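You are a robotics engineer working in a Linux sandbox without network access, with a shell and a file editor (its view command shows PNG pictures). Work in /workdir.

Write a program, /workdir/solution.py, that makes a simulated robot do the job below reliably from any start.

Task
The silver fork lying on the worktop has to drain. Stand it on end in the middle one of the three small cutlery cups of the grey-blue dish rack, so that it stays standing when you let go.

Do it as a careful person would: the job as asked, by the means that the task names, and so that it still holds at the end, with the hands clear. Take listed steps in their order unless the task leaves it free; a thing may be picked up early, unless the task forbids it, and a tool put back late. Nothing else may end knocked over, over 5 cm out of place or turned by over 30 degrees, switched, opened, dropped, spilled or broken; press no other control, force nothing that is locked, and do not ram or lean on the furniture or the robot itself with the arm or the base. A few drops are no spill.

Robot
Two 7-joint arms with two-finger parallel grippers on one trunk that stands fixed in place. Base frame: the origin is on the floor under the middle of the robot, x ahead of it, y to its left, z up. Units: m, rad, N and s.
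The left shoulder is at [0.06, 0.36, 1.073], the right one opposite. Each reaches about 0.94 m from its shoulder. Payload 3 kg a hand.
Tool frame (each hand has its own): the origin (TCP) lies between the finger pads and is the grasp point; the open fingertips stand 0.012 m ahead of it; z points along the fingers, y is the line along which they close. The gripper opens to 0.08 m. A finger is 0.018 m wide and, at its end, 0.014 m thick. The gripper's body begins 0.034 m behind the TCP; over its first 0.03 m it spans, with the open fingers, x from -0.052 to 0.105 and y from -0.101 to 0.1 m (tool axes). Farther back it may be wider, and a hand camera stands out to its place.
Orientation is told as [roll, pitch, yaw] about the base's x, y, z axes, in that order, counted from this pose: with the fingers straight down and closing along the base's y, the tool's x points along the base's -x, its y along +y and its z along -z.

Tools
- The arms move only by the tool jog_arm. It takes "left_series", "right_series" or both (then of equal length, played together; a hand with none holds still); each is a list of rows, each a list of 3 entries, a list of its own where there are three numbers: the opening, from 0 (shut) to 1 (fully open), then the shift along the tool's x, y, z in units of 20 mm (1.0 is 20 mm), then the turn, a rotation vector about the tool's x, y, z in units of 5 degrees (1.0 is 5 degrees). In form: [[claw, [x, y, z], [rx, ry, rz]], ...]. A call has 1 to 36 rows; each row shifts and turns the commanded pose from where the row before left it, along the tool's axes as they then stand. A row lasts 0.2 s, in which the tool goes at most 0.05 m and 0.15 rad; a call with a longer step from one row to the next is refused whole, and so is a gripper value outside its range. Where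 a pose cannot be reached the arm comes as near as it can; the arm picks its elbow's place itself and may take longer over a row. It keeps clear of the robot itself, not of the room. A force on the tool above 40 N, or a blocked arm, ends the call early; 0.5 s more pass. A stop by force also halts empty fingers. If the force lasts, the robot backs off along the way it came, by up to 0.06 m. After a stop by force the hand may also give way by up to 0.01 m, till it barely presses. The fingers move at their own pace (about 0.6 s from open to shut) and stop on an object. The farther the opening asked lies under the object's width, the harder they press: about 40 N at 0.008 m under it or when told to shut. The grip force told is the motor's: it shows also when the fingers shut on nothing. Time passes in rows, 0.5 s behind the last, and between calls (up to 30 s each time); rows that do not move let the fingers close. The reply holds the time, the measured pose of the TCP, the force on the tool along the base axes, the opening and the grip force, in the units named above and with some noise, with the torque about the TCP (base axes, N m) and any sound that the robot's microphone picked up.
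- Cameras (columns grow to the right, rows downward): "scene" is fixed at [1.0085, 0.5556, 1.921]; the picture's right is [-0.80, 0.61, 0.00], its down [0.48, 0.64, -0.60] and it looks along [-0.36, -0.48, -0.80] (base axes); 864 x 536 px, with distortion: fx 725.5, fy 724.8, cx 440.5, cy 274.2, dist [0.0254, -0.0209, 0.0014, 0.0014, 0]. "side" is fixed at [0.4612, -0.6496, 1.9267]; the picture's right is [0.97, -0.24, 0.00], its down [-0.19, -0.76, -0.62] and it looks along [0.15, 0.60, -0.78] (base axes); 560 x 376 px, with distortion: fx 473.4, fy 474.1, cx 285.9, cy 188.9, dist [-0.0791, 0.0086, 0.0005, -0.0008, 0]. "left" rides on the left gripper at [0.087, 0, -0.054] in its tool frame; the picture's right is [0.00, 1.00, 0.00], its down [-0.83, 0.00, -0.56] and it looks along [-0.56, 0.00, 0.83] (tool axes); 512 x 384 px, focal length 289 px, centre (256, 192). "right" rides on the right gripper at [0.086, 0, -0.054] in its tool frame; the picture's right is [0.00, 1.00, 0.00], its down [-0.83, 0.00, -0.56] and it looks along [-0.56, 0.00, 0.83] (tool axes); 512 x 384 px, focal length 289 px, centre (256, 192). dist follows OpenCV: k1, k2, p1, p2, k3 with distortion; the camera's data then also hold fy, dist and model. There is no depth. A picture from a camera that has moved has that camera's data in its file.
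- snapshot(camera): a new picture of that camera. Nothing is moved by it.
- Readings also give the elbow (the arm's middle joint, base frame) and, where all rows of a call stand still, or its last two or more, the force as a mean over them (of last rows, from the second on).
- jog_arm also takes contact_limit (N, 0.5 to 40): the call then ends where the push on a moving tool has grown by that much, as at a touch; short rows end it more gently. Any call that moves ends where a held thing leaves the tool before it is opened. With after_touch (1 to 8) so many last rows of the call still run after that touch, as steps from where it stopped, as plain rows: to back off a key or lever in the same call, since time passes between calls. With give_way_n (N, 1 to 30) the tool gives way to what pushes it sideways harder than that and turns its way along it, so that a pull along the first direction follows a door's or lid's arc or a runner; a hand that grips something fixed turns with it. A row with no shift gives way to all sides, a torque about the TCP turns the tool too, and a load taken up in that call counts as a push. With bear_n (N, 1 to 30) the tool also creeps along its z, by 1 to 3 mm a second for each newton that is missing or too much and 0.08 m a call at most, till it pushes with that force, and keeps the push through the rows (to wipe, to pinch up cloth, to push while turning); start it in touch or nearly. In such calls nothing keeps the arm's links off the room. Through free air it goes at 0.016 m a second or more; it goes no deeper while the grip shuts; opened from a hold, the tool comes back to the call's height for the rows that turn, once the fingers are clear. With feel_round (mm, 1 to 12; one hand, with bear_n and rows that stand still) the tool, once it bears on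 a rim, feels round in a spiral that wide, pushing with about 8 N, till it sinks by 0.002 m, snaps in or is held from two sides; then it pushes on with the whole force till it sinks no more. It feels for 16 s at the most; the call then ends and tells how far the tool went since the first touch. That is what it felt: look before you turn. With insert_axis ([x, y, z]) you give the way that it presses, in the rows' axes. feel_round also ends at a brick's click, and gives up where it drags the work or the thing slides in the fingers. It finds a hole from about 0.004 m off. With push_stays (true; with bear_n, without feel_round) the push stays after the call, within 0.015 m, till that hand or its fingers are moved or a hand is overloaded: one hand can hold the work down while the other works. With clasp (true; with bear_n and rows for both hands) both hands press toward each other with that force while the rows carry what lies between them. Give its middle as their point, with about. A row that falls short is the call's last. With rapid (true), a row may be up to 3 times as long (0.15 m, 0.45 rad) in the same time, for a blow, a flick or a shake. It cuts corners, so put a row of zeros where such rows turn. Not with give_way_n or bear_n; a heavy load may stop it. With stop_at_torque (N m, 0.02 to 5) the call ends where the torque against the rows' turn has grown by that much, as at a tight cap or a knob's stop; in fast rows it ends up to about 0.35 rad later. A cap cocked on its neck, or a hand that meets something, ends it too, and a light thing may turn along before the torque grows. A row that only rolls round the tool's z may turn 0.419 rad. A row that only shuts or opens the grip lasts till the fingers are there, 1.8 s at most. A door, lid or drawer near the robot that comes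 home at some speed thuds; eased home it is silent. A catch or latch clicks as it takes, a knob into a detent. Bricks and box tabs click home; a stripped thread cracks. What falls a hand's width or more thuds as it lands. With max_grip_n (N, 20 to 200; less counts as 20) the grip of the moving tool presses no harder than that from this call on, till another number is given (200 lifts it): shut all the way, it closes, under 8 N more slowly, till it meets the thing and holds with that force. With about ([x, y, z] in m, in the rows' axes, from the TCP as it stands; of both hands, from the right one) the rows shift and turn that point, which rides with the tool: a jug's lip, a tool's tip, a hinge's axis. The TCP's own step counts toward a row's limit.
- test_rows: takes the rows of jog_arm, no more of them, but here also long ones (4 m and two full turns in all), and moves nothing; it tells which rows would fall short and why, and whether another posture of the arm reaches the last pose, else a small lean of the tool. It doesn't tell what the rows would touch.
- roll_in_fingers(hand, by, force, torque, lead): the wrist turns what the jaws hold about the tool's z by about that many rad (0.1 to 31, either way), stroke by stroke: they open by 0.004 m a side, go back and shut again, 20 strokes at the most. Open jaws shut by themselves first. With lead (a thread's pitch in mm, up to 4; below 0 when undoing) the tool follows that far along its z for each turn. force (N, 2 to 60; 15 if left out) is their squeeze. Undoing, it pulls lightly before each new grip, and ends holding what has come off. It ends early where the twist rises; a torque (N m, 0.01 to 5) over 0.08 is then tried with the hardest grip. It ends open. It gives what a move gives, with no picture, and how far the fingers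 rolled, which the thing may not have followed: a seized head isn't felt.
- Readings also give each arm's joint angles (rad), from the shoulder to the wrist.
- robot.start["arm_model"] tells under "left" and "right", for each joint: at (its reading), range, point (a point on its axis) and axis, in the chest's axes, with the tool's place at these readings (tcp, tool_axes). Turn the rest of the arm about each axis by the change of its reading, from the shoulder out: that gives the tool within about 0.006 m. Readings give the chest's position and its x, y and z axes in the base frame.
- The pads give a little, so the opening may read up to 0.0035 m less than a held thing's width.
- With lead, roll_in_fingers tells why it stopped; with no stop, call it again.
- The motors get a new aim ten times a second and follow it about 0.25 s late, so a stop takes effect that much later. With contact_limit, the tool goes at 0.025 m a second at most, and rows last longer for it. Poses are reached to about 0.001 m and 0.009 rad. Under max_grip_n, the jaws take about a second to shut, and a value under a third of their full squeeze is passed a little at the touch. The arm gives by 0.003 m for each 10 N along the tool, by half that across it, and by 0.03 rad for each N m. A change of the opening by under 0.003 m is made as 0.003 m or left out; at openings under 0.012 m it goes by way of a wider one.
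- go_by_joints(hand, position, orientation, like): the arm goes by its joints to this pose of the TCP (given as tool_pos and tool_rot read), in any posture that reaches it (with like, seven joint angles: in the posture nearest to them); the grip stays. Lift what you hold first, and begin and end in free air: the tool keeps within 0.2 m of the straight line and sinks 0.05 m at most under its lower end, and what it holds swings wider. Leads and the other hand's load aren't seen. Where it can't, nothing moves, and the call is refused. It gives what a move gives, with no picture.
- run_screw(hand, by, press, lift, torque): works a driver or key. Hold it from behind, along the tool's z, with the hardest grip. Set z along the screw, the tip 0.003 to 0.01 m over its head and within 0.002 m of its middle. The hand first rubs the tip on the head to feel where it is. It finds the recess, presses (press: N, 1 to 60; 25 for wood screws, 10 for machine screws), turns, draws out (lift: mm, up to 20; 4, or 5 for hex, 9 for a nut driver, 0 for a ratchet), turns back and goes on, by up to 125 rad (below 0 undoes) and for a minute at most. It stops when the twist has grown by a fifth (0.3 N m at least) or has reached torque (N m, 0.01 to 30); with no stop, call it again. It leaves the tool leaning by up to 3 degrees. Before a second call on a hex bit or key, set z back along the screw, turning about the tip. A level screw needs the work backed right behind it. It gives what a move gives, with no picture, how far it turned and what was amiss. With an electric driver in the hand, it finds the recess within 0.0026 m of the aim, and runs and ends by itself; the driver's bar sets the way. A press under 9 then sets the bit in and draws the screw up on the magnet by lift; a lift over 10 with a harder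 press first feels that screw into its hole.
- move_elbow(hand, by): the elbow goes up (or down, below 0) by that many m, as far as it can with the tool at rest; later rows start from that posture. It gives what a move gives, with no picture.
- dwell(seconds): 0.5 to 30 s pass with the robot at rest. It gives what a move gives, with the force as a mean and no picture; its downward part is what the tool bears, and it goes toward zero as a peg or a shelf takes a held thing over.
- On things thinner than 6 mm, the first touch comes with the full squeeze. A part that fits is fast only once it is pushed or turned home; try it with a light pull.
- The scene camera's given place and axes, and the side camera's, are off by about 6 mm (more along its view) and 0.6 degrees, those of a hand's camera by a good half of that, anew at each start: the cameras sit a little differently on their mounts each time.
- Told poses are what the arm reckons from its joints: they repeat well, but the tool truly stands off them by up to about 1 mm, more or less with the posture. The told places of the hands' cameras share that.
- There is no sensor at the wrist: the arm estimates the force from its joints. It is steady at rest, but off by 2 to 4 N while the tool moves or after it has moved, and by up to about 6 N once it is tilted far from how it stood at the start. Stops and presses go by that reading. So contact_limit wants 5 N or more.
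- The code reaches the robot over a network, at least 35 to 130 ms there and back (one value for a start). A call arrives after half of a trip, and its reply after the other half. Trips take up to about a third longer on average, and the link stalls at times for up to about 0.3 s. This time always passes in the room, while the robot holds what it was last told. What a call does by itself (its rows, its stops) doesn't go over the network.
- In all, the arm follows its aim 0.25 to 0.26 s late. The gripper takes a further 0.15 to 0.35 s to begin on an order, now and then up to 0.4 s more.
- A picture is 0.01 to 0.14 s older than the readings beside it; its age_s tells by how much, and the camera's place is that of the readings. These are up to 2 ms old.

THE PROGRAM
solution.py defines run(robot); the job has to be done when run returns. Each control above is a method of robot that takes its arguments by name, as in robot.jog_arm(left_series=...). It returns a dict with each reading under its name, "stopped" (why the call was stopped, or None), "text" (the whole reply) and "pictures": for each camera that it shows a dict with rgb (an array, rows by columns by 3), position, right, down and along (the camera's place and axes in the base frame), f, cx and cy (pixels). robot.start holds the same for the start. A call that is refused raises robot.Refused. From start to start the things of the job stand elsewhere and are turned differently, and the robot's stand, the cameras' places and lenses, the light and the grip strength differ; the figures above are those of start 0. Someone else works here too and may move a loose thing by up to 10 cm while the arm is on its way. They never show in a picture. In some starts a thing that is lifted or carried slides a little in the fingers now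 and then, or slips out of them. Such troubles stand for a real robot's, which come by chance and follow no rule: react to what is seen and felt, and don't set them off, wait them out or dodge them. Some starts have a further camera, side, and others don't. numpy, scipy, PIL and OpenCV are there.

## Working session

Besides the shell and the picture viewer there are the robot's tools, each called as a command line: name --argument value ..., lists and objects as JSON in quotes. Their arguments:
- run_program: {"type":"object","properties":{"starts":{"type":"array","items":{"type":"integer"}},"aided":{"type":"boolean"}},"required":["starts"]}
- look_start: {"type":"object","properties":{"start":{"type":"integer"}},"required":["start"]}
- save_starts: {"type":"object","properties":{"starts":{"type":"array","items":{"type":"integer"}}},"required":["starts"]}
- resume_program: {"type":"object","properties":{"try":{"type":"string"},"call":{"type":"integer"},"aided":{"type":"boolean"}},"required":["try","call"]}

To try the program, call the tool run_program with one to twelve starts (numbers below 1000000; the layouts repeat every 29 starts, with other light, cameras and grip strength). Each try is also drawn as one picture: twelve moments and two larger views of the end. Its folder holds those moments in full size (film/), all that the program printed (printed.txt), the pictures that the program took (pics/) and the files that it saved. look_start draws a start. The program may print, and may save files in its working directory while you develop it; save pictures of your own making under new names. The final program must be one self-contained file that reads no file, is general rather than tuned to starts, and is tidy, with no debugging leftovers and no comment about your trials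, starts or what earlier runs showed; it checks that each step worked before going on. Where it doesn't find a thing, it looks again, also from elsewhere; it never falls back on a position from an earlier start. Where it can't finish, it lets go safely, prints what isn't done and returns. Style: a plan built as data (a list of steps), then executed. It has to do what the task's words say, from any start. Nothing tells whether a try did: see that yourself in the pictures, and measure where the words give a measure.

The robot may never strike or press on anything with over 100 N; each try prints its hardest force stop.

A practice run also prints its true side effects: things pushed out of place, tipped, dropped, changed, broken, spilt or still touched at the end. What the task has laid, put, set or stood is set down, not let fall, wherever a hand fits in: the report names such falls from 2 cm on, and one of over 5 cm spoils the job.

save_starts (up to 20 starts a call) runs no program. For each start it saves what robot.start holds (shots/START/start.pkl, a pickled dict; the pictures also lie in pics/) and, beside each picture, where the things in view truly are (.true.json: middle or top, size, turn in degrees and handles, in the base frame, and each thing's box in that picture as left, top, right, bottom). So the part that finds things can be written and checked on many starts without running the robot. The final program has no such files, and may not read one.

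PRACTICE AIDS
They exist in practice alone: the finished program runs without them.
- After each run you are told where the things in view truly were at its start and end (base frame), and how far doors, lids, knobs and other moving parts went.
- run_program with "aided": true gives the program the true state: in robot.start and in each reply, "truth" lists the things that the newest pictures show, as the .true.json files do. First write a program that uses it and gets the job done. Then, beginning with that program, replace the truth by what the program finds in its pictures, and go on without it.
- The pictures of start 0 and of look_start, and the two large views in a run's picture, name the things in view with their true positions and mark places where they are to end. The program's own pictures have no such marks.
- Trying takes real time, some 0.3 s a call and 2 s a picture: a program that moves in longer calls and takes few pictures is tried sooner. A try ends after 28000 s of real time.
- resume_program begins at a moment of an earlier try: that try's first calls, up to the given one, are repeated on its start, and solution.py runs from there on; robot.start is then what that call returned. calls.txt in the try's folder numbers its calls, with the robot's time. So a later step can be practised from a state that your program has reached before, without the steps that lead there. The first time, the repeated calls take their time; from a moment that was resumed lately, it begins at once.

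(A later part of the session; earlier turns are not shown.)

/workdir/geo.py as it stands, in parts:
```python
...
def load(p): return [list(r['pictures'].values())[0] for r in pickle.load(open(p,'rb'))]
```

View /workdir/v/a.png

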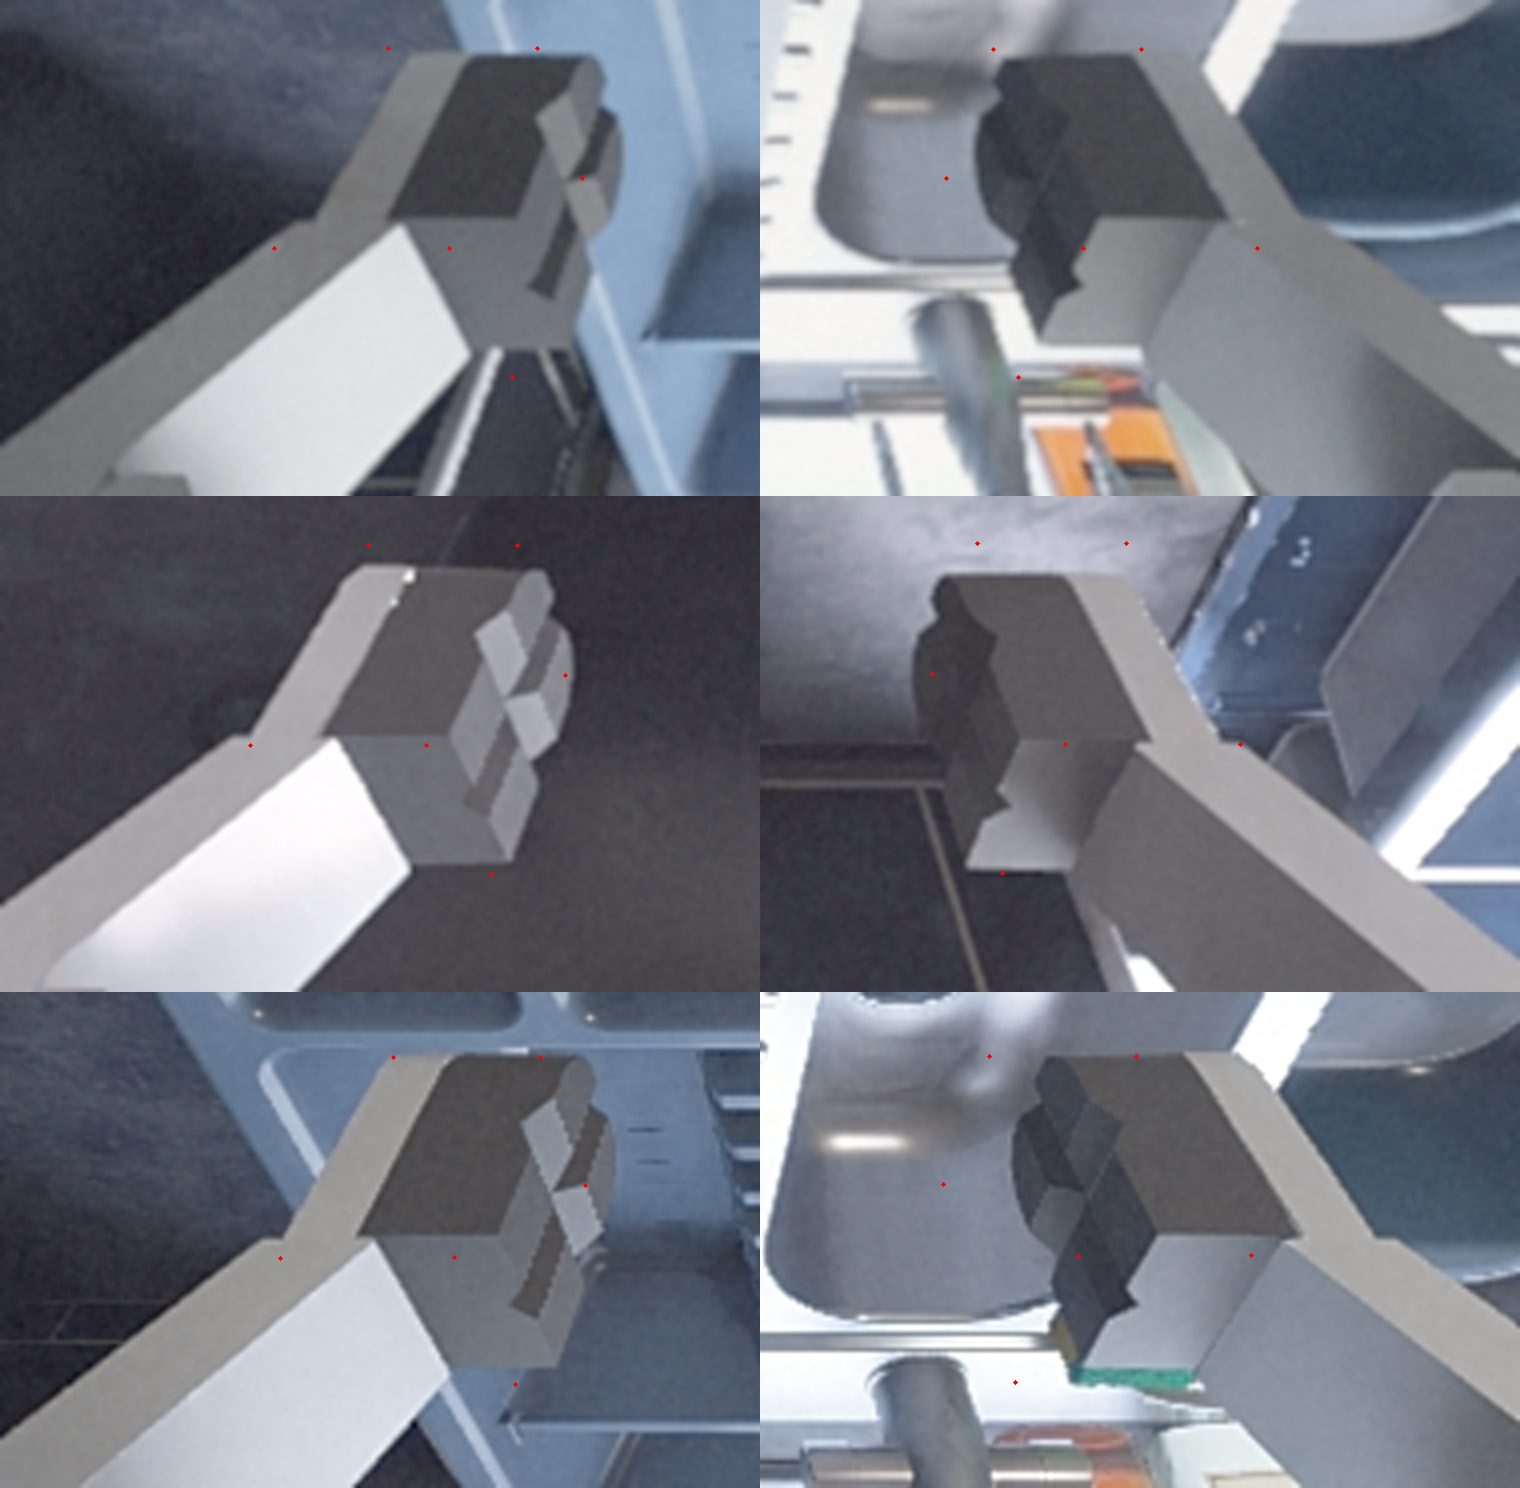

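```bash
cd /workdir && ls -la && cat p0_head.py && cat p1_vision.py
```

```text
total 88
drwxr-xr-x  7 agent agent 4096 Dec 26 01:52 .
drwxr-xr-x 22 root  root  4096 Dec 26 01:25 ..
-rw-r--r--  1 agent agent 1486 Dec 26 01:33 base.py
-rw-r--r--  1 agent agent 1047 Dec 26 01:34 geo.py
-rw-r--r--  1 agent agent 1555 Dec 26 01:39 kin.py
-rw-r--r--  1 agent agent 1101 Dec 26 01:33 lay.py
-rw-r--r--  1 agent agent  639 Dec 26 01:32 mont.py
-rw-r--r--  1 agent agent 2822 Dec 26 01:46 p0_head.py
-rw-r--r--  1 agent agent 9125 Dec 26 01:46 p1_vision.py
drwxr-xr-x  2 agent agent 4096 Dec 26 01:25 pics
drwxr-xr-x  8 agent agent 4096 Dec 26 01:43 runs
drwxr-xr-x 42 agent agent 4096 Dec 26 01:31 shots
-rw-r--r--  1 agent agent 4602 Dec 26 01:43 solution.py
drwxr-xr-x  3 agent agent 4096 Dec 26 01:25 start0
-rw-r--r--  1 agent agent  498 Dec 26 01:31 summ.py
-rw-r--r--  1 agent agent  813 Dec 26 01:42 t1.py
-rw-r--r--  1 agent agent 1273 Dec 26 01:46 t2.py
-rw-r--r--  1 agent agent  886 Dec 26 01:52 t3.py
drwxr-xr-x  2 agent agent 4096 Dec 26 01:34 v
"""Stand the fork on end in the middle cutlery cup of the dish rack.

The hand cameras find the rack, the toaster, the spoon and the fork by matching
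their outlines to the pictures. From what is seen a plan is built, as a list of
steps, and then executed. A fork that lies badly is first nudged or turned on
the worktop. When a step's check fails, the robot looks again and plans anew.
"""
import itertools
from collections import namedtuple

import cv2
import numpy as np
from scipy.spatial.transform import Rotation

X, Y, Z = np.eye(3)
FINGERS_DOWN = np.diag([-1.0, 1.0, -1.0])
WORKTOP = 0.90                  # height of a worktop; the fingers feel for it before each grasp
RACK_HEIGHT = 0.088
CUP_DEPTH = 0.085

# Shapes of the cutlery lying face up, in mm: place along it, half width, height.
FORK_SHAPE = np.array([
    (-97.5, 0.5, 3.0), (-96, 3.2, 2.9), (-92, 5.3, 2.7), (-80, 5.4, 2.5), (-70, 5.2, 3.0),
    (-50, 4.7, 5.5), (-30, 3.9, 8.5), (-10, 2.9, 10.5), (10, 2.2, 12.0), (18, 3.0, 11.7),
    (25, 6.0, 10.2), (32, 9.0, 7.8), (40, 11.7, 4.7), (47, 12.5, 3.0), (58, 12.2, 2.0),
    (68, 11.8, 4.0), (78, 11.4, 9.0), (88, 11.0, 16.0), (97, 10.7, 21.5)]) / 1000
SPOON_SHAPE = np.array([
    (-94.5, 0.5, 3.0), (-92, 4.0, 3.0), (-86, 6.0, 3.0), (-60, 5.7, 6.0), (-30, 4.7, 11.0),
    (0, 3.4, 16.0), (20, 2.5, 17.0), (34, 2.6, 15.0), (39, 4.0, 14.0), (44, 11.0, 13.0),
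    (52, 16.5, 13.0), (65, 19.5, 13.0), (78, 17.0, 13.0), (88, 11.5, 13.0),
    (94.5, 4.0, 13.0)]) / 1000


class Setback(Exception):
    """A step did not work; the robot has to look again and plan anew."""


# ---------------------------------------------------------------- geometry

def turn(axis, degrees):
    return Rotation.from_rotvec(np.radians(degrees) * np.asarray(axis, float)).as_matrix()


def frame(position=(0, 0, 0), axes=np.eye(3)):
    pose = np.eye(4)
    pose[:3, :3], pose[:3, 3] = axes, position
    return pose


def shifted(pose, by):
    return frame(by) @ pose


def carry(pose, points):
    """Points given in a pose's own axes (or in those of many poses), in the outer frame."""
    return np.asarray(points) @ np.swapaxes(pose[..., :3, :3], -1, -2) + pose[..., None, :3, 3]


def heading(pose):
    return np.degrees(np.arctan2(pose[1, 0], pose[0, 0]))


def gap_between(first, second):
    """The distance (m) and the angle (degrees) between two poses."""
    angle = Rotation.from_matrix(first[:3, :3].T @ second[:3, :3]).magnitude()
    return np.linalg.norm(first[:3, 3] - second[:3, 3]), np.degrees(angle)


def spine(shape, along):
    """Points on the middle line of a piece of cutlery."""
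    along = np.asarray(along, float)
    return np.stack([along, 0 * along, np.interp(along, shape[:, 0], shape[:, 2])], -1)


def half_width(shape, along):
    return np.interp(along, shape[:, 0], shape[:, 1])


# ---------------------------------------------------------------- vision

# Short pieces of line that a picture should show (weight above 0) or not show (below 0).
Outline = namedtuple("Outline", "points tangents weights")
Match = namedtuple("Match", "score pose")


def outline(strokes, spacing):
    """An outline from (polyline, weight) pairs."""
    points, tangents, weights = [], [], []
    for line, weight in strokes:
        run = np.r_[0, np.cumsum(np.linalg.norm(np.diff(line, axis=0), axis=1))]
        marks = np.linspace(0, run[-1], max(2, round(run[-1] / spacing) + 1))
        ends = np.stack([np.interp(marks, run, column) for column in np.transpose(line)], -1)
        steps = np.diff(ends, axis=0)
        lengths = np.linalg.norm(steps, axis=1)
        points.append(ends[:-1] + steps / 2)
        tangents.append(steps / lengths[:, None])
        weights.append(weight * lengths)
    weights = np.concatenate(weights)
    return Outline(np.vstack(points), np.vstack(tangents), weights / weights[weights > 0].sum())


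def cutlery_strokes(shape, halo):
    """Both sides of a piece of cutlery, with a band free of edges around it."""
    middle, side = spine(shape, shape[:, 0]), shape[:, 1:2] * Y
    strokes = []
    for sign in (-1, 1):
        strokes.append((middle + sign * side, 1.0))
        strokes.append((middle + sign * (side + halo * Y), -0.6))
        for end, out in ((2, -X), (-1, X)):
            beyond = middle[end] + sign * side[end] + out * 0.01
            strokes.append((np.array([beyond, beyond + out * 0.015]), -0.6))
    return strokes


def fork_outline(spacing, halo):
    strokes = cutlery_strokes(FORK_SHAPE, halo)
    along = np.linspace(0.052, 0.097, 6)
    for sign in (-1, 1):
        for root, tip in ((0.0018, 0.0023), (0.0054, 0.0043), (0.0090, 0.0088)):
            side = sign * np.linspace(root, tip, len(along))[:, None] * Y
            strokes.append((spine(FORK_SHAPE, along) + side, 0.6))
    return outline(strokes, spacing)


def rounded_box(near, far, right, left, radius):
    corners = ((far - radius, left - radius), (near + radius, left - radius),
               (near + radius, right + radius), (far - radius, right + radius))
    line = [(x + radius * np.cos(angle), y + radius * np.sin(angle), 0)
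            for quarter, (x, y) in enumerate(corners)
            for angle in (quarter + np.linspace(0, 1, 5)) * np.pi / 2]
    return np.array(line + line[:1])


def rack_outline(spacing):
    """The rim of the rack's near end, about the middle of the middle cup's mouth."""
    strokes = [(rounded_box(-0.0235, 0.0235, right, left, 0.013), 1.0)
               for right, left in ((-0.133, -0.048), (-0.035, 0.035), (0.050, 0.138))]
    strokes.append((rounded_box(-0.036, 0.12, -0.151, 0.158, 0.028)[4:16][1:-1], 0.6))
    strokes.append((rounded_box(0.032, 0.12, -0.132, 0.141, 0.022)[4:16][1:-1], 0.6))
    return outline(strokes, spacing)


def edge_field(rgb, valid, blur):
    """For each pixel, how clearly an edge runs there, with its doubled angle as a 2-vector."""
    logs = cv2.GaussianBlur(np.log(rgb.astype(np.float32) + 16), (0, 0), blur)
    tensor = 0
    for channel in (logs.mean(2), logs[..., 0] - logs[..., 2]):
        dx, dy = (cv2.Sobel(channel, cv2.CV_32F, *order) for order in ((1, 0), (0, 1)))
        energy = dx * dx + dy * dy
        grain = np.percentile(energy[valid], 40) + 1e-4
        tensor = tensor + np.dstack([dy * dy - dx * dx, -2 * dx * dy, energy]) / grain
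    return (tensor[..., :2] / (tensor[..., 2:] + 30) * valid[..., None]).astype(np.float32)


class View:
    """A picture of a hand camera, with the camera's place."""

    def __init__(self, picture, correction=0.0):
        self.rgb = np.asarray(picture["rgb"])
        self.eye = np.array(picture["position"]) + correction
        self.axes = np.array([picture[name] for name in ("right", "down", "along")])
        self.focal = picture["f"]
        self.centre = np.array([picture["cx"], picture["cy"]]) - 0.5
        self.size = np.array(self.rgb.shape[1::-1])
        self.edges = edge_field(self.rgb, np.ones(self.rgb.shape[:2], bool), 0.8)

    def pixels(self, points):
        local = (points - self.eye) @ self.axes.T
        depth = np.maximum(local[..., 2:], 1e-3)
        return (self.centre + self.focal * local[..., :2] / depth).astype(np.float32)

    def shows(self, pixels, border=3):
        return np.all((pixels >= border) & (pixels < self.size - border), -1)

    def ray(self, pixel):
        return np.r_[(np.asarray(pixel) - self.centre) / self.focal, 1] @ self.axes

    def scores(self, shape, poses, blur=0.0):
        """How well the picture shows an outline at each of these poses, from about 0 to 1."""
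        field = cv2.GaussianBlur(self.edges, (0, 0), blur) if blur else self.edges
        at = self.pixels(carry(poses, shape.points))
        run = self.pixels(carry(poses, shape.points + 0.001 * shape.tangents)) - at
        angle = 2 * np.arctan2(run[..., 1], run[..., 0])
        found = cv2.remap(field, at, None, cv2.INTER_LINEAR)
        agreement = found[..., 0] * np.cos(angle) + found[..., 1] * np.sin(angle)
        agreement = np.where(shape.weights < 0, np.maximum(agreement, 0), agreement)
        seen = self.shows(at) * shape.weights
        return (agreement * seen).sum(-1) / np.maximum(np.maximum(seen, 0).sum(-1), 0.4)


def search(views, shape, height, area, headings, count=6):
    """The most likely poses of a level outline within an area (x from, x to, y from, y to)."""
    cell, pad, bins, layer = 0.002, 70, 12, 0.0045
    xs, ys = (np.arange(low - pad * cell, high + pad * cell, cell / 2)
              for low, high in (area[:2], area[2:]))
    levels = np.round((shape.points[:, 2] - shape.points[:, 2].min()) / layer).astype(int)
    maps = {}
    for level in set(levels):
        z = height + shape.points[levels == level, 2].mean()
        plane = np.stack(np.broadcast_arrays(xs[None], ys[:, None], z), -1)
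        field = 0
        for view in views:
            at = view.pixels(plane)
            flat = cv2.remap(view.rgb, at, None, cv2.INTER_LINEAR, borderMode=cv2.BORDER_REPLICATE)
            field = field + edge_field(flat, view.shows(at), 1.0) / len(views)
        field = cv2.GaussianBlur(field, (0, 0), 1.2)[::2, ::2]
        for k in range(bins):
            angle = 2 * np.pi * k / bins
            maps[level, k] = field @ np.float32([np.cos(angle), np.sin(angle)])
    rows, columns = (n - 2 * pad for n in field.shape[:2])
    best, best_heading = np.full((rows, columns), -1.0), np.zeros((rows, columns))
    for degrees in headings:
        axes = turn(Z, degrees)
        offsets = np.round(shape.points @ axes.T / cell).astype(int) + pad
        tangents = shape.tangents @ axes.T
        slots = np.round(np.arctan2(tangents[:, 1], tangents[:, 0]) / np.pi * bins).astype(int)
        total = np.zeros((rows, columns), np.float32)
        for (i, j, _), level, k, weight in zip(offsets, levels, slots % bins, shape.weights):
            total = cv2.scaleAdd(maps[level, k][j:j + rows, i:i + columns], weight, total)
        best_heading[total > best] = degrees
        best = np.maximum(best, total)
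    poses = []
    for _ in range(count):
        j, i = np.unravel_index(best.argmax(), best.shape)
        poses.append(frame((xs[2 * (i + pad)], ys[2 * (j + pad)], height),
                           turn(Z, best_heading[j, i])))
        best[max(0, j - 4):j + 5, max(0, i - 4):i + 5] = -1
    return poses


def displaced(pose, moves, pivot):
    """A pose moved by each row of moves: a shift and a rotation vector in its own axes."""
    steps = np.tile(np.eye(4), (len(moves), 1, 1))
    steps[:, :3, :3] = Rotation.from_rotvec(moves[:, 3:]).as_matrix()
    steps[:, :3, 3] = moves[:, :3] + pivot - steps[:, :3, :3] @ pivot
    return pose @ steps


def refine(views, shape, pose, spread, pivot=np.zeros(3), blurs=(2.5, 1.5, 1.0, 0.7, 0.5, 0, 0, 0)):
    """The best match near a pose; spread tells how far off each of its six freedoms may be."""
    random = np.random.default_rng(0)
    spread = np.asarray(spread, float)
    mean, root = np.zeros(6), np.eye(6)
    for blur in blurs:
        draws = np.vstack([mean, mean + random.normal(size=(400, 6)) @ root.T])
        poses = displaced(pose, draws * spread, pivot)
        scores = np.mean([view.scores(shape, poses, blur) for view in views], 0)
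        order = np.argsort(0.004 * (draws[:, spread > 0] ** 2).sum(1) - scores)
        mean = draws[order[0]]
        elite = draws[order[:30]] - mean
        root = np.linalg.cholesky(elite.T @ elite / len(elite) + 1e-4 * np.eye(6))
    return Match(scores[order[0]], poses[order[0]])


FORK, ROUGH_FORK = fork_outline(0.002, 0.005), fork_outline(0.008, 0.007)
SPOON = outline(cutlery_strokes(SPOON_SHAPE, 0.005), 0.002)
ROUGH_SPOON = outline(cutlery_strokes(SPOON_SHAPE, 0.007), 0.008)
RACK, ROUGH_RACK = rack_outline(0.003), rack_outline(0.012)
LEVEL_SPREAD = (0.003, 0.003, 0, 0, 0, 0.03)


def best_match(views, shape, poses, spread=LEVEL_SPREAD):
    return max((refine(views, shape, pose, spread) for pose in poses), key=lambda m: m.score)
```

```bash
cd /workdir && cat kin.py && cat geo.py && cat base.py && cat lay.py && cat mont.py && cat t2.py && cat solution.py && ls runs
```

```text
class Arm:
    def __init__(self,start,hand):
        m=start['arm_model'][hand];o=np.array(start['chest position'])
        self.at=np.array(m['at']);self.lo,self.hi=np.array(m['range']).T
        self.point=np.array(m['point'])+o;ax=np.array(m['axis']);self.axis=ax/np.linalg.norm(ax,axis=1)[:,None]
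        self.tcp=np.array(m['tcp'])+o;self.R=np.array(m['tool_axes']).T
        self.K=np.array([np.cross(np.eye(3),a) for a in self.axis])
    def fk(self,q):
        q=np.atleast_2d(q)-self.at;n=len(q);R=np.tile(np.eye(3),(n,1,1));t=np.zeros((n,3));P=[];A=[]
        for j in range(7):
            p=R@self.point[j]+t;P.append(p);A.append(R@self.axis[j]);K=self.K[j]
            R=R@(np.eye(3)+np.sin(q[:,j,None,None])*K+(1-np.cos(q[:,j,None,None]))*(K@K))
            t=p-R@self.point[j]
        return R@self.tcp+t,R@self.R,np.stack(P,1),np.stack(A,1)
    def ik(self,p,R,q,n=60):
        q=np.atleast_2d(q).astype(float).copy();mid=(self.lo+self.hi)/2;half=(self.hi-self.lo)/2
        for i in range(n):
            t,Q,P,A=self.fk(q)
            e=np.c_[(p-t)*4,Rot.from_matrix(R@Q.transpose(0,2,1)).as_rotvec()]
            J=np.concatenate([np.cross(A,t[:,None]-P)*4,A],2).transpose(0,2,1)
            u=(q-mid)/half;g=-(.05*u+.3*u**7)*(i<n-8)
            dq=g+(J.transpose(0,2,1)@np.linalg.solve(J@J.transpose(0,2,1)+.004*np.eye(6),(e-(J@g[...,None])[...,0])[...,None]))[...,0]
            dq*=np.minimum(1,.3/(np.abs(dq).max(1,keepdims=True)+1e-9))
            q=np.clip(q+dq,self.lo+.05,self.hi-.05)
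        return q,np.linalg.norm(e,axis=1)
import numpy as np,cv2,pickle
def proj(c,P):
    d=np.asarray(P)-c['position'];z=d@c['along'];x=d@c['right']/z;y=d@c['down']/z
    if 'dist' in c:
        k1,k2,p1,p2,k3=c['dist'];r=x*x+y*y;g=1+k1*r+k2*r*r+k3*r**3
        x,y=x*g+2*p1*x*y+p2*(r+2*x*x),y*g+p1*(r+2*y*y)+2*p2*x*y
    return np.stack([c['f']*x+c['cx'],c.get('fy',c['f'])*y+c['cy']],-1)
def ray(c,u,v):
    d=np.array(c['along'])+(u-c['cx'])/c['f']*np.array(c['right'])+(v-c['cy'])/c['f']*np.array(c['down']);return d/np.linalg.norm(d)
def tri(obs):
    A=np.zeros((3,3));b=np.zeros(3)
    for c,u,v in obs:
        d=ray(c,u,v);M=np.eye(3)-np.outer(d,d);A+=M;b+=M@c['position']
    return np.linalg.solve(A,b)
def hit(c,u,v,ax,val):
    d=ray(c,u,v);return c['position']+d*(val-c['position'][ax])/d[ax]
def samp(c,P,gamma=1):
    uv=(proj(c,P)-.5).astype(np.float32);im=cv2.remap(c['rgb'],uv[...,0],uv[...,1],cv2.INTER_CUBIC)
    return (255*(im/255.)**gamma).astype(np.uint8)[...,::-1].copy()
def load(p): return [list(r['pictures'].values())[0] for r in pickle.load(open(p,'rb'))]
import numpy as np, pickle, cv2
from scipy.spatial.transform import Rotation as Rot
DOWN=np.diag([-1.,1.,-1.])
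def rpy(r): return Rot.from_euler('xyz',r).as_matrix()@DOWN
def to_rpy(R): return Rot.from_matrix(R@DOWN).as_euler('xyz')
def pose(s,h): return np.array(s[h+'_tool_pos']),rpy(s[h+'_tool_rot'])
def rows(p0,R0,p1,R1,claw,step=.04,turn=.13,n=None):
    rv=Rot.from_matrix(R0.T@R1).as_rotvec()
    if n is None: n=max(1,int(np.ceil(max(np.linalg.norm(p1-p0)/step,np.linalg.norm(rv)/turn))))
    out=[];R=R0
    for i in range(n):
        out.append([claw,(R.T@(p1-p0)/n/.02).tolist(),(rv/n/np.radians(5)).tolist()])
        R=R@Rot.from_rotvec(rv/n).as_matrix()
    return out
class B:
    def __init__(s,robot): s.r=robot;s.s=robot.start;s.claw={'left':1.,'right':1.};s.log=[]
    def move(s,h,p,R,claw=None,step=.04,turn=.13,**kw):
        if claw is not None: s.claw[h]=claw
        rs=rows(*pose(s.s,h),np.array(p,float),R,s.claw[h],step,turn)
        for i in range(0,len(rs),36):
            s.s=s.r.jog_arm(**{h+'_series':rs[i:i+36]},**kw)
        q,Q=pose(s.s,h)
        print('move',h,np.round(p,3),'err',np.round(q-p,4),np.round(Rot.from_matrix(Q@R.T).as_rotvec(),3),s.s['stopped'],s.s[h+'_joint angles'],s.s[h+'_wrist_force'],s.s[h+'_gripper_width'],list(s.s.get('pictures',{})))
        return s.s
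    def snap(s,c,tag=''):
        r=s.r.snapshot(camera=c);r['tag']=tag;s.log.append(r);return r['pictures'][c]
    def save(s): pickle.dump(s.log,open('log.pkl','wb'))
import pickle,json,glob,os,numpy as np
def truth(s):
    T={}
    for f in glob.glob(f'/workdir/shots/{s}/pics/*.true.json'):
        for x in json.load(open(f))['things']: T[x['name']]=x
    return T
def cup(T):
    if 'second cutlery cup' in T: return np.array(T['second cutlery cup']['top'])
    k=T['waste knob']['centre']; return np.array([k[0]-.001,k[1]-.325,.903])
if __name__=='__main__':
    import cv2
    im=np.full((900,1000,3),255,np.uint8)
    P=lambda x,y:(int(250-y*1000),int(600-x*1000))
    cv2.rectangle(im,P(-.0385,-.1525),P(.45,.1625),(200,100,0),2)
    cv2.rectangle(im,P(.156,-.659),P(.312,-.383),(0,0,0),2)
    cv2.line(im,P(-.072,-.476),P(.116,-.476),(0,150,0),4)
    for s in range(29):
        T=truth(s);c=cup(T);f=T['fork'];r=np.array(f['centre'])-c
        print(s,c[:2],r[:2].round(3),f['yaw'])
        d=np.array([np.cos(np.radians(f['yaw'])),np.sin(np.radians(f['yaw']))])*.0975
        cv2.line(im,P(*(r[:2]-d)),P(*(r[:2]+d)),(100,100,100),1);cv2.circle(im,P(*(r[:2]+d)),4,(0,0,255),-1);cv2.putText(im,str(s),P(*r[:2]),0,.4,(255,0,0))
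    cv2.imwrite('v/lay.png',im)
import pickle,sys,cv2,numpy as np
def mont(ims,cols):
    h=max(i.shape[0] for i in ims);w=max(i.shape[1] for i in ims)
    rows=(len(ims)+cols-1)//cols
    o=np.zeros((rows*h,cols*w,3),np.uint8)
    for k,i in enumerate(ims):
        o[k//cols*h:k//cols*h+i.shape[0],k%cols*w:k%cols*w+i.shape[1]]=i
    return o
if __name__=='__main__':
    cam=sys.argv[1];cols=int(sys.argv[2]);ims=[]
    for s in sys.argv[3:]:
        d=pickle.load(open(f'shots/{s}/start.pkl','rb'))
        i=d['pictures'][cam]['rgb'][...,::-1].copy()
        cv2.putText(i,s,(5,20),0,0.7,(0,255,255),2);ims.append(i)
    cv2.imwrite(f'v/m_{cam}.png',mont(ims,cols))
import pickle,time,sys
exec(open('p0_head.py').read()+open('p1_vision.py').read().replace('cell, pad, bins, layer = 0.002, 70,','cell, pad, bins, layer = 0.002, 90,'))
from lay import truth,cup
np.set_printoptions(precision=1,suppress=True,linewidth=200)
E=[]
for s in range(40):
    d=pickle.load(open(f'shots/{s}/start.pkl','rb'));T=truth(s);c=cup(T);t=time.time()
    v=[View(d['pictures']['left'])]
    r=best_match(v,RACK,search(v,ROUGH_RACK,.988,(.5,.95,-.1,.45),range(-20,21,2),3))
    r2=refine(v,RACK,r.pose,(.002,.002,.003,0,0,.01))
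    v=[View(d['pictures']['right'])];area=(c[0]-.12,c[0]+.33,c[1]-.62,c[1]-.15)
    ms=[refine(v,FORK,p,LEVEL_SPREAD) for p in search(v,ROUGH_FORK,.9,area,range(0,360,3))];ms.sort(key=lambda m:-m.score);f=ms[0]
    oth=[m.score for m in ms if gap_between(m.pose,f.pose)[0]>.03 or gap_between(m.pose,f.pose)[1]>20]
    sp=best_match(v,SPOON,search(v,ROUGH_SPOON,.9,area,range(0,360,3),3))
    print(s,'rack %.2f'%r.score,(r.pose[:2,3]-c[:2])*1e3,'%.1f'%heading(r.pose),(r2.pose[:3,3]-c-[0,0,.085])*1e3,'fork %.2f'%f.score,(f.pose[:2,3]-T['fork']['centre'][:2])*1e3,'%.1f'%((heading(f.pose)-T['fork']['yaw']+180)%360-180),'2nd %.2f'%max(oth+[0]),'spoon %.2f'%sp.score,(sp.pose[:2,3]-c[:2]-[.022,-.476])*1e3,'%.1fs'%(time.time()-t))
import numpy as np, pickle, cv2
from scipy.spatial.transform import Rotation as Rot
DOWN=np.diag([-1.,1.,-1.])
def rpy(r): return Rot.from_euler('xyz',r).as_matrix()@DOWN
def to_rpy(R): return Rot.from_matrix(R@DOWN).as_euler('xyz')
def pose(s,h): return np.array(s[h+'_tool_pos']),rpy(s[h+'_tool_rot'])
def rows(p0,R0,p1,R1,claw,step=.04,turn=.13,n=None):
    rv=Rot.from_matrix(R0.T@R1).as_rotvec()
    if n is None: n=max(1,int(np.ceil(max(np.linalg.norm(p1-p0)/step,np.linalg.norm(rv)/turn))))
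    out=[];R=R0
    for i in range(n):
        out.append([claw,(R.T@(p1-p0)/n/.02).tolist(),(rv/n/np.radians(5)).tolist()])
        R=R@Rot.from_rotvec(rv/n).as_matrix()
    return out
class B:
    def __init__(s,robot): s.r=robot;s.s=robot.start;s.claw={'left':1.,'right':1.};s.log=[]
    def move(s,h,p,R,claw=None,step=.04,turn=.13,**kw):
        if claw is not None: s.claw[h]=claw
        rs=rows(*pose(s.s,h),np.array(p,float),R,s.claw[h],step,turn)
        for i in range(0,len(rs),36):
            s.s=s.r.jog_arm(**{h+'_series':rs[i:i+36]},**kw)
        q,Q=pose(s.s,h)
        print('move',h,np.round(p,3),'err',np.round(q-p,4),np.round(Rot.from_matrix(Q@R.T).as_rotvec(),3),s.s['stopped'],s.s[h+'_joint angles'],s.s[h+'_wrist_force'],s.s[h+'_gripper_width'],list(s.s.get('pictures',{})))
        return s.s
    def snap(s,c,tag=''):
        r=s.r.snapshot(camera=c);r['tag']=tag;s.log.append(r);return r['pictures'][c]
    def save(s): pickle.dump(s.log,open('log.pkl','wb'))
class Arm:
    def __init__(self,start,hand):
        m=start['arm_model'][hand];o=np.array(start['chest position'])
        self.at=np.array(m['at']);self.lo,self.hi=np.array(m['range']).T
        self.point=np.array(m['point'])+o;ax=np.array(m['axis']);self.axis=ax/np.linalg.norm(ax,axis=1)[:,None]
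        self.tcp=np.array(m['tcp'])+o;self.R=np.array(m['tool_axes']).T
        self.K=np.array([np.cross(np.eye(3),a) for a in self.axis])
    def fk(self,q):
        q=np.atleast_2d(q)-self.at;n=len(q);R=np.tile(np.eye(3),(n,1,1));t=np.zeros((n,3));P=[];A=[]
        for j in range(7):
            p=R@self.point[j]+t;P.append(p);A.append(R@self.axis[j]);K=self.K[j]
            R=R@(np.eye(3)+np.sin(q[:,j,None,None])*K+(1-np.cos(q[:,j,None,None]))*(K@K))
            t=p-R@self.point[j]
        return R@self.tcp+t,R@self.R,np.stack(P,1),np.stack(A,1)
    def ik(self,p,R,q,n=60):
        q=np.atleast_2d(q).astype(float).copy();mid=(self.lo+self.hi)/2;half=(self.hi-self.lo)/2
        for i in range(n):
            t,Q,P,A=self.fk(q)
            e=np.c_[(p-t)*4,Rot.from_matrix(R@Q.transpose(0,2,1)).as_rotvec()]
            J=np.concatenate([np.cross(A,t[:,None]-P)*4,A],2).transpose(0,2,1)
            u=(q-mid)/half;g=-(.05*u+.3*u**7)*(i<n-8)
            dq=g+(J.transpose(0,2,1)@np.linalg.solve(J@J.transpose(0,2,1)+.004*np.eye(6),(e-(J@g[...,None])[...,0])[...,None]))[...,0]
            dq*=np.minimum(1,.3/(np.abs(dq).max(1,keepdims=True)+1e-9))
            q=np.clip(q+dq,self.lo+.05,self.hi-.05)
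        return q,np.linalg.norm(e,axis=1)
def run(robot):
    b=B(robot);T={t['name']:t for t in robot.start['truth']};arm={h:Arm(robot.start,h) for h in ('left','right')}
    f=np.array(T['fork']['centre']);c=np.array(T['waste knob']['centre'])+[-.001,-.325,-.007];ya=np.radians(T['fork']['yaw'])
    def fork(r): return [{k:t[k] for k in ('centre','yaw','tilt','foot_top_z')} for t in r['truth'] if t['name']=='fork']
    def go(h,p,R,q7=None):
        q0=np.array([.3,.4,0,1.6,0,.8,q7 if q7 is not None else 0]);q,e=arm[h].ik(np.array(p),R,q0);t=b.s['t']
        b.s=robot.go_by_joints(hand=h,position=list(map(float,p)),orientation=to_rpy(R).tolist(),like=q[0].tolist())
        print('go',h,q.round(2),e.round(3),b.s[h+'_joint angles'],round(b.s['t']-t,2),b.s['stopped'])
    u=np.array([np.cos(ya),np.sin(ya),0])
    deep=f[0]>.8
    g=f+(.055 if deep else -.02)*u;g[2]=.904 if deep else .911
    R=Rot.from_rotvec([.2,-.45,0] if deep else [.25,-.1,0]).as_matrix()@rpy([0,0,-np.pi/2+.3 if deep else np.pi/2]);p=g-.012*R[:,2]+[0,0,.004]
    b.move('right',[.55,-.15,1.15],rpy([0,0,0]),0)
    go('right',p+[-.03,0,.08],R,1.5 if deep else -1.5);b.snap('right',b.s)
    b.move('right',p+[0,0,.008],R,0)
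    s=b.move('right',p-[0,0,.012],R,0,step=.002,contact_limit=5);b.snap('right',b.s);print(fork(b.log[-1]))
    p,_=pose(s,'right')
    d=np.array([-.15,.02,0]) if deep else np.array([0,-.09,0])
    b.move('right',p+d,R,0,step=.012,bear_n=7);b.snap('right',b.s);print(fork(b.log[-1]))
    p,_=pose(b.s,'right');b.move('right',p+[0,0,.1],R,0);b.snap('right',b.s);print(fork(b.log[-1]))
    b.save()
003_start4
004_start4
005_start11
006_start11
007_start15
007_start3
```

```bash
cd /workdir && python lay.py && ls v runs/006_start11 runs/006_start11/pics && python -c "
import pickle
d=pickle.load(open('shots/0/start.pkl','rb'))
print({k:v for k,v in d.items() if k not in('pictures','text')})
p=d['pictures']['right'];print({k:v for k,v in p.items() if k!='rgb'})
"
```

```text
0 [0.748 0.176] [-0.034 -0.304] 91.0
1 [0.648 0.226] [-0.037 -0.266] 124.0
2 [0.698 0.176] [-0.032 -0.392] 176.0
3 [0.648 0.226] [ 0.013 -0.217] -12.0
4 [0.698 0.176] [ 0.006 -0.315] 103.0
5 [0.648 0.176] [ 0.125 -0.27 ] -67.0
6 [0.748 0.176] [ 0.12  -0.298] -14.0
7 [0.698 0.176] [ 0.102 -0.249] 41.0
8 [0.698 0.226] [-0.021 -0.22 ] -159.0
9 [0.698 0.126] [ 0.029 -0.385] -158.0
10 [0.648 0.226] [ 0.001 -0.299] -81.0
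11 [0.648 0.226] [ 0.061 -0.276] -23.0
12 [0.698 0.176] [ 0.046 -0.344] 25.0
13 [0.698 0.176] [ 0.034 -0.361] 12.0
14 [0.648 0.176] [-0.06  -0.271] -81.0
15 [0.648 0.226] [ 0.21  -0.342] -171.0
16 [0.698 0.226] [ 0.085 -0.311] -107.0
17 [0.748 0.226] [ 0.008 -0.319] -10.0
18 [0.698 0.176] [-0.049 -0.302] 129.0
19 [0.698 0.126] [ 0.041 -0.397] -162.0
20 [0.698 0.176] [ 0.12  -0.295] 153.0
21 [0.648 0.126] [ 0.006 -0.333] -59.0
22 [0.748 0.176] [-0.041 -0.342] 76.0
23 [0.698 0.176] [-0.04  -0.271] -35.0
24 [0.648 0.176] [ 0.078 -0.328] 177.0
25 [0.648 0.126] [-0.041 -0.313] -71.0
26 [0.698 0.126] [ 0.002 -0.277] -64.0
27 [0.648 0.176] [ 0.093 -0.346] 71.0
28 [0.698 0.176] [-0.034 -0.3  ] 89.0
runs/006_start11:
calls.txt
film
film.png
log.pkl
pics
printed.txt
solution.py

runs/006_start11/pics:
000_left.json
000_left.png
000_right.json
000_right.png
000_scene.json
000_scene.png
000_side.json
000_side.png
003_right.json
003_right.png
006_right.json
006_right.png
008_right.json
008_right.png
010_right.json
010_right.png
013_left.json
013_left.png
015_right.json
015_right.png
018_right.json
018_right.png
019_left.json
019_left.png
021_left.json
021_left.png
024_left.json
024_left.png
026_left.json
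026_left.png
030_left.json
030_left.png
031_right.json
031_right.png

v:
a.png
b.png
lay.png
m_left.png
m_right.png
m_scene.png
m_side.png
{'stopped': None, 't': 0.0, 'left_tool_pos': [0.5377, 0.2344, 1.1894], 'left_tool_rot': [0.0, 0.0, 0.0], 'left_wrist_force': [0.0, 0.0, 0.0], 'left_torque': [0.0, 0.0, 0.0], 'left_gripper_width': 0.08, 'left_grasp_force': 0.0, 'left_joint angles': [0.11, -0.216, 0.133, 2.004, 0.028, 1.353, 0.234], 'left_elbow': [0.0711, 0.348, 1.3989], 'right_tool_pos': [0.5599, -0.1959, 1.1734], 'right_tool_rot': [0.0, 0.0, 0.0], 'right_wrist_force': [0.0, 0.0, 0.0], 'right_torque': [0.0, 0.0, 0.0], 'right_gripper_width': 0.08, 'right_grasp_force': 0.1, 'right_joint angles': [0.227, -0.115, 0.086, 1.937, 0.01, 1.319, 0.311], 'right_elbow': [0.1033, -0.343, 1.3961], 'chest position': [0.0001, 0.0, 1.0731], 'chest axes': [[1.0, -0.0002, 0.0], [0.0002, 1.0, 0.0], [0.0, 0.0, 1.0]], 'arm_model': {'left': {'at': [0.11013, -0.21625, 0.13282, 2.00399, 0.0288, 1.35246, 0.23335], 'range': [[-2.86234, 2.86234], [-1.72788, 1.72788], [-2.86234, 2.86234], [0.10472, 3.03687], [-2.86234, 2.86234], [-0.57596, 3.12414], [-3.64774, 2.07694]], 'point': [[0.06, 0.36, 0.0], [0.06, 0.36, 0.0], [-0.0074, 0.3675, 0.3086], [0.0708, 0.3478, 0.3262], [0.4523, 0.2546, 0.3234], [0.4523, 0.2546, 0.3234], [0.5379, 0.2343, 0.2163]], 'axis': [[0.0, 0.0, -1.0], [0.1098, 0.994, 0.0], [0.2134, -0.0236, -0.9767], [0.2374, 0.971, 0.0284], [-0.9497, 0.2259, 0.217], [0.2314, 0.9729, 0.0003], [0.0002, -0.0004, 1.0]], 'slides': [False, False, False, False, False, False, False], 'tcp': [0.5379, 0.2343, 0.1163], 'tool_axes': [[-1.0, 0.0003, 0.0002], [0.0003, 1.0, 0.0004], [-0.0002, 0.0004, -1.0]]}, 'right': {'at': [0.22689, -0.11502, 0.08604, 1.93732, 0.01012, 1.31964, 0.31049], 'range': [[-2.86234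, 2.86234], [-1.72788, 1.72788], [-2.86234, 2.86234], [0.10472, 3.03687], [-2.86234, 2.86234], [-0.57596, 3.12414], [-3.64774, 2.07694]], 'point': [[0.06, -0.36, 0.0], [0.06, -0.36, 0.0], [0.0247, -0.3682, 0.3139], [0.1026, -0.3429, 0.3233], [0.4761, -0.2224, 0.3075], [0.4761, -0.2224, 0.3075], [0.5599, -0.1956, 0.2004]], 'axis': [[0.0, 0.0, 1.0], [-0.2249, 0.9744, 0.0], [-0.1118, -0.0258, 0.9934], [-0.3073, 0.9515, -0.0099], [0.9223, 0.2953, -0.2493], [-0.305, 0.9524, -0.0001], [-0.0007, -0.0003, -1.0]], 'slides': [False, False, False, False, False, False, False], 'tcp': [0.5598, -0.1956, 0.1004], 'tool_axes': [[-1.0, 0.0007, 0.0007], [0.0007, 1.0, -0.0003], [-0.0007, -0.0003, -1.0]]}}}
{'position': array([ 0.4729, -0.1964,  1.2266]), 'right': array([-3.e-04,  1.e+00, -4.e-04]), 'down': array([8.268e-01, 6.000e-04, 5.625e-01]), 'along': array([ 5.625e-01, -2.000e-04, -8.268e-01]), 'f': 289.0, 'cx': 256.0, 'cy': 192.0, 'age_s': 0.03}
```

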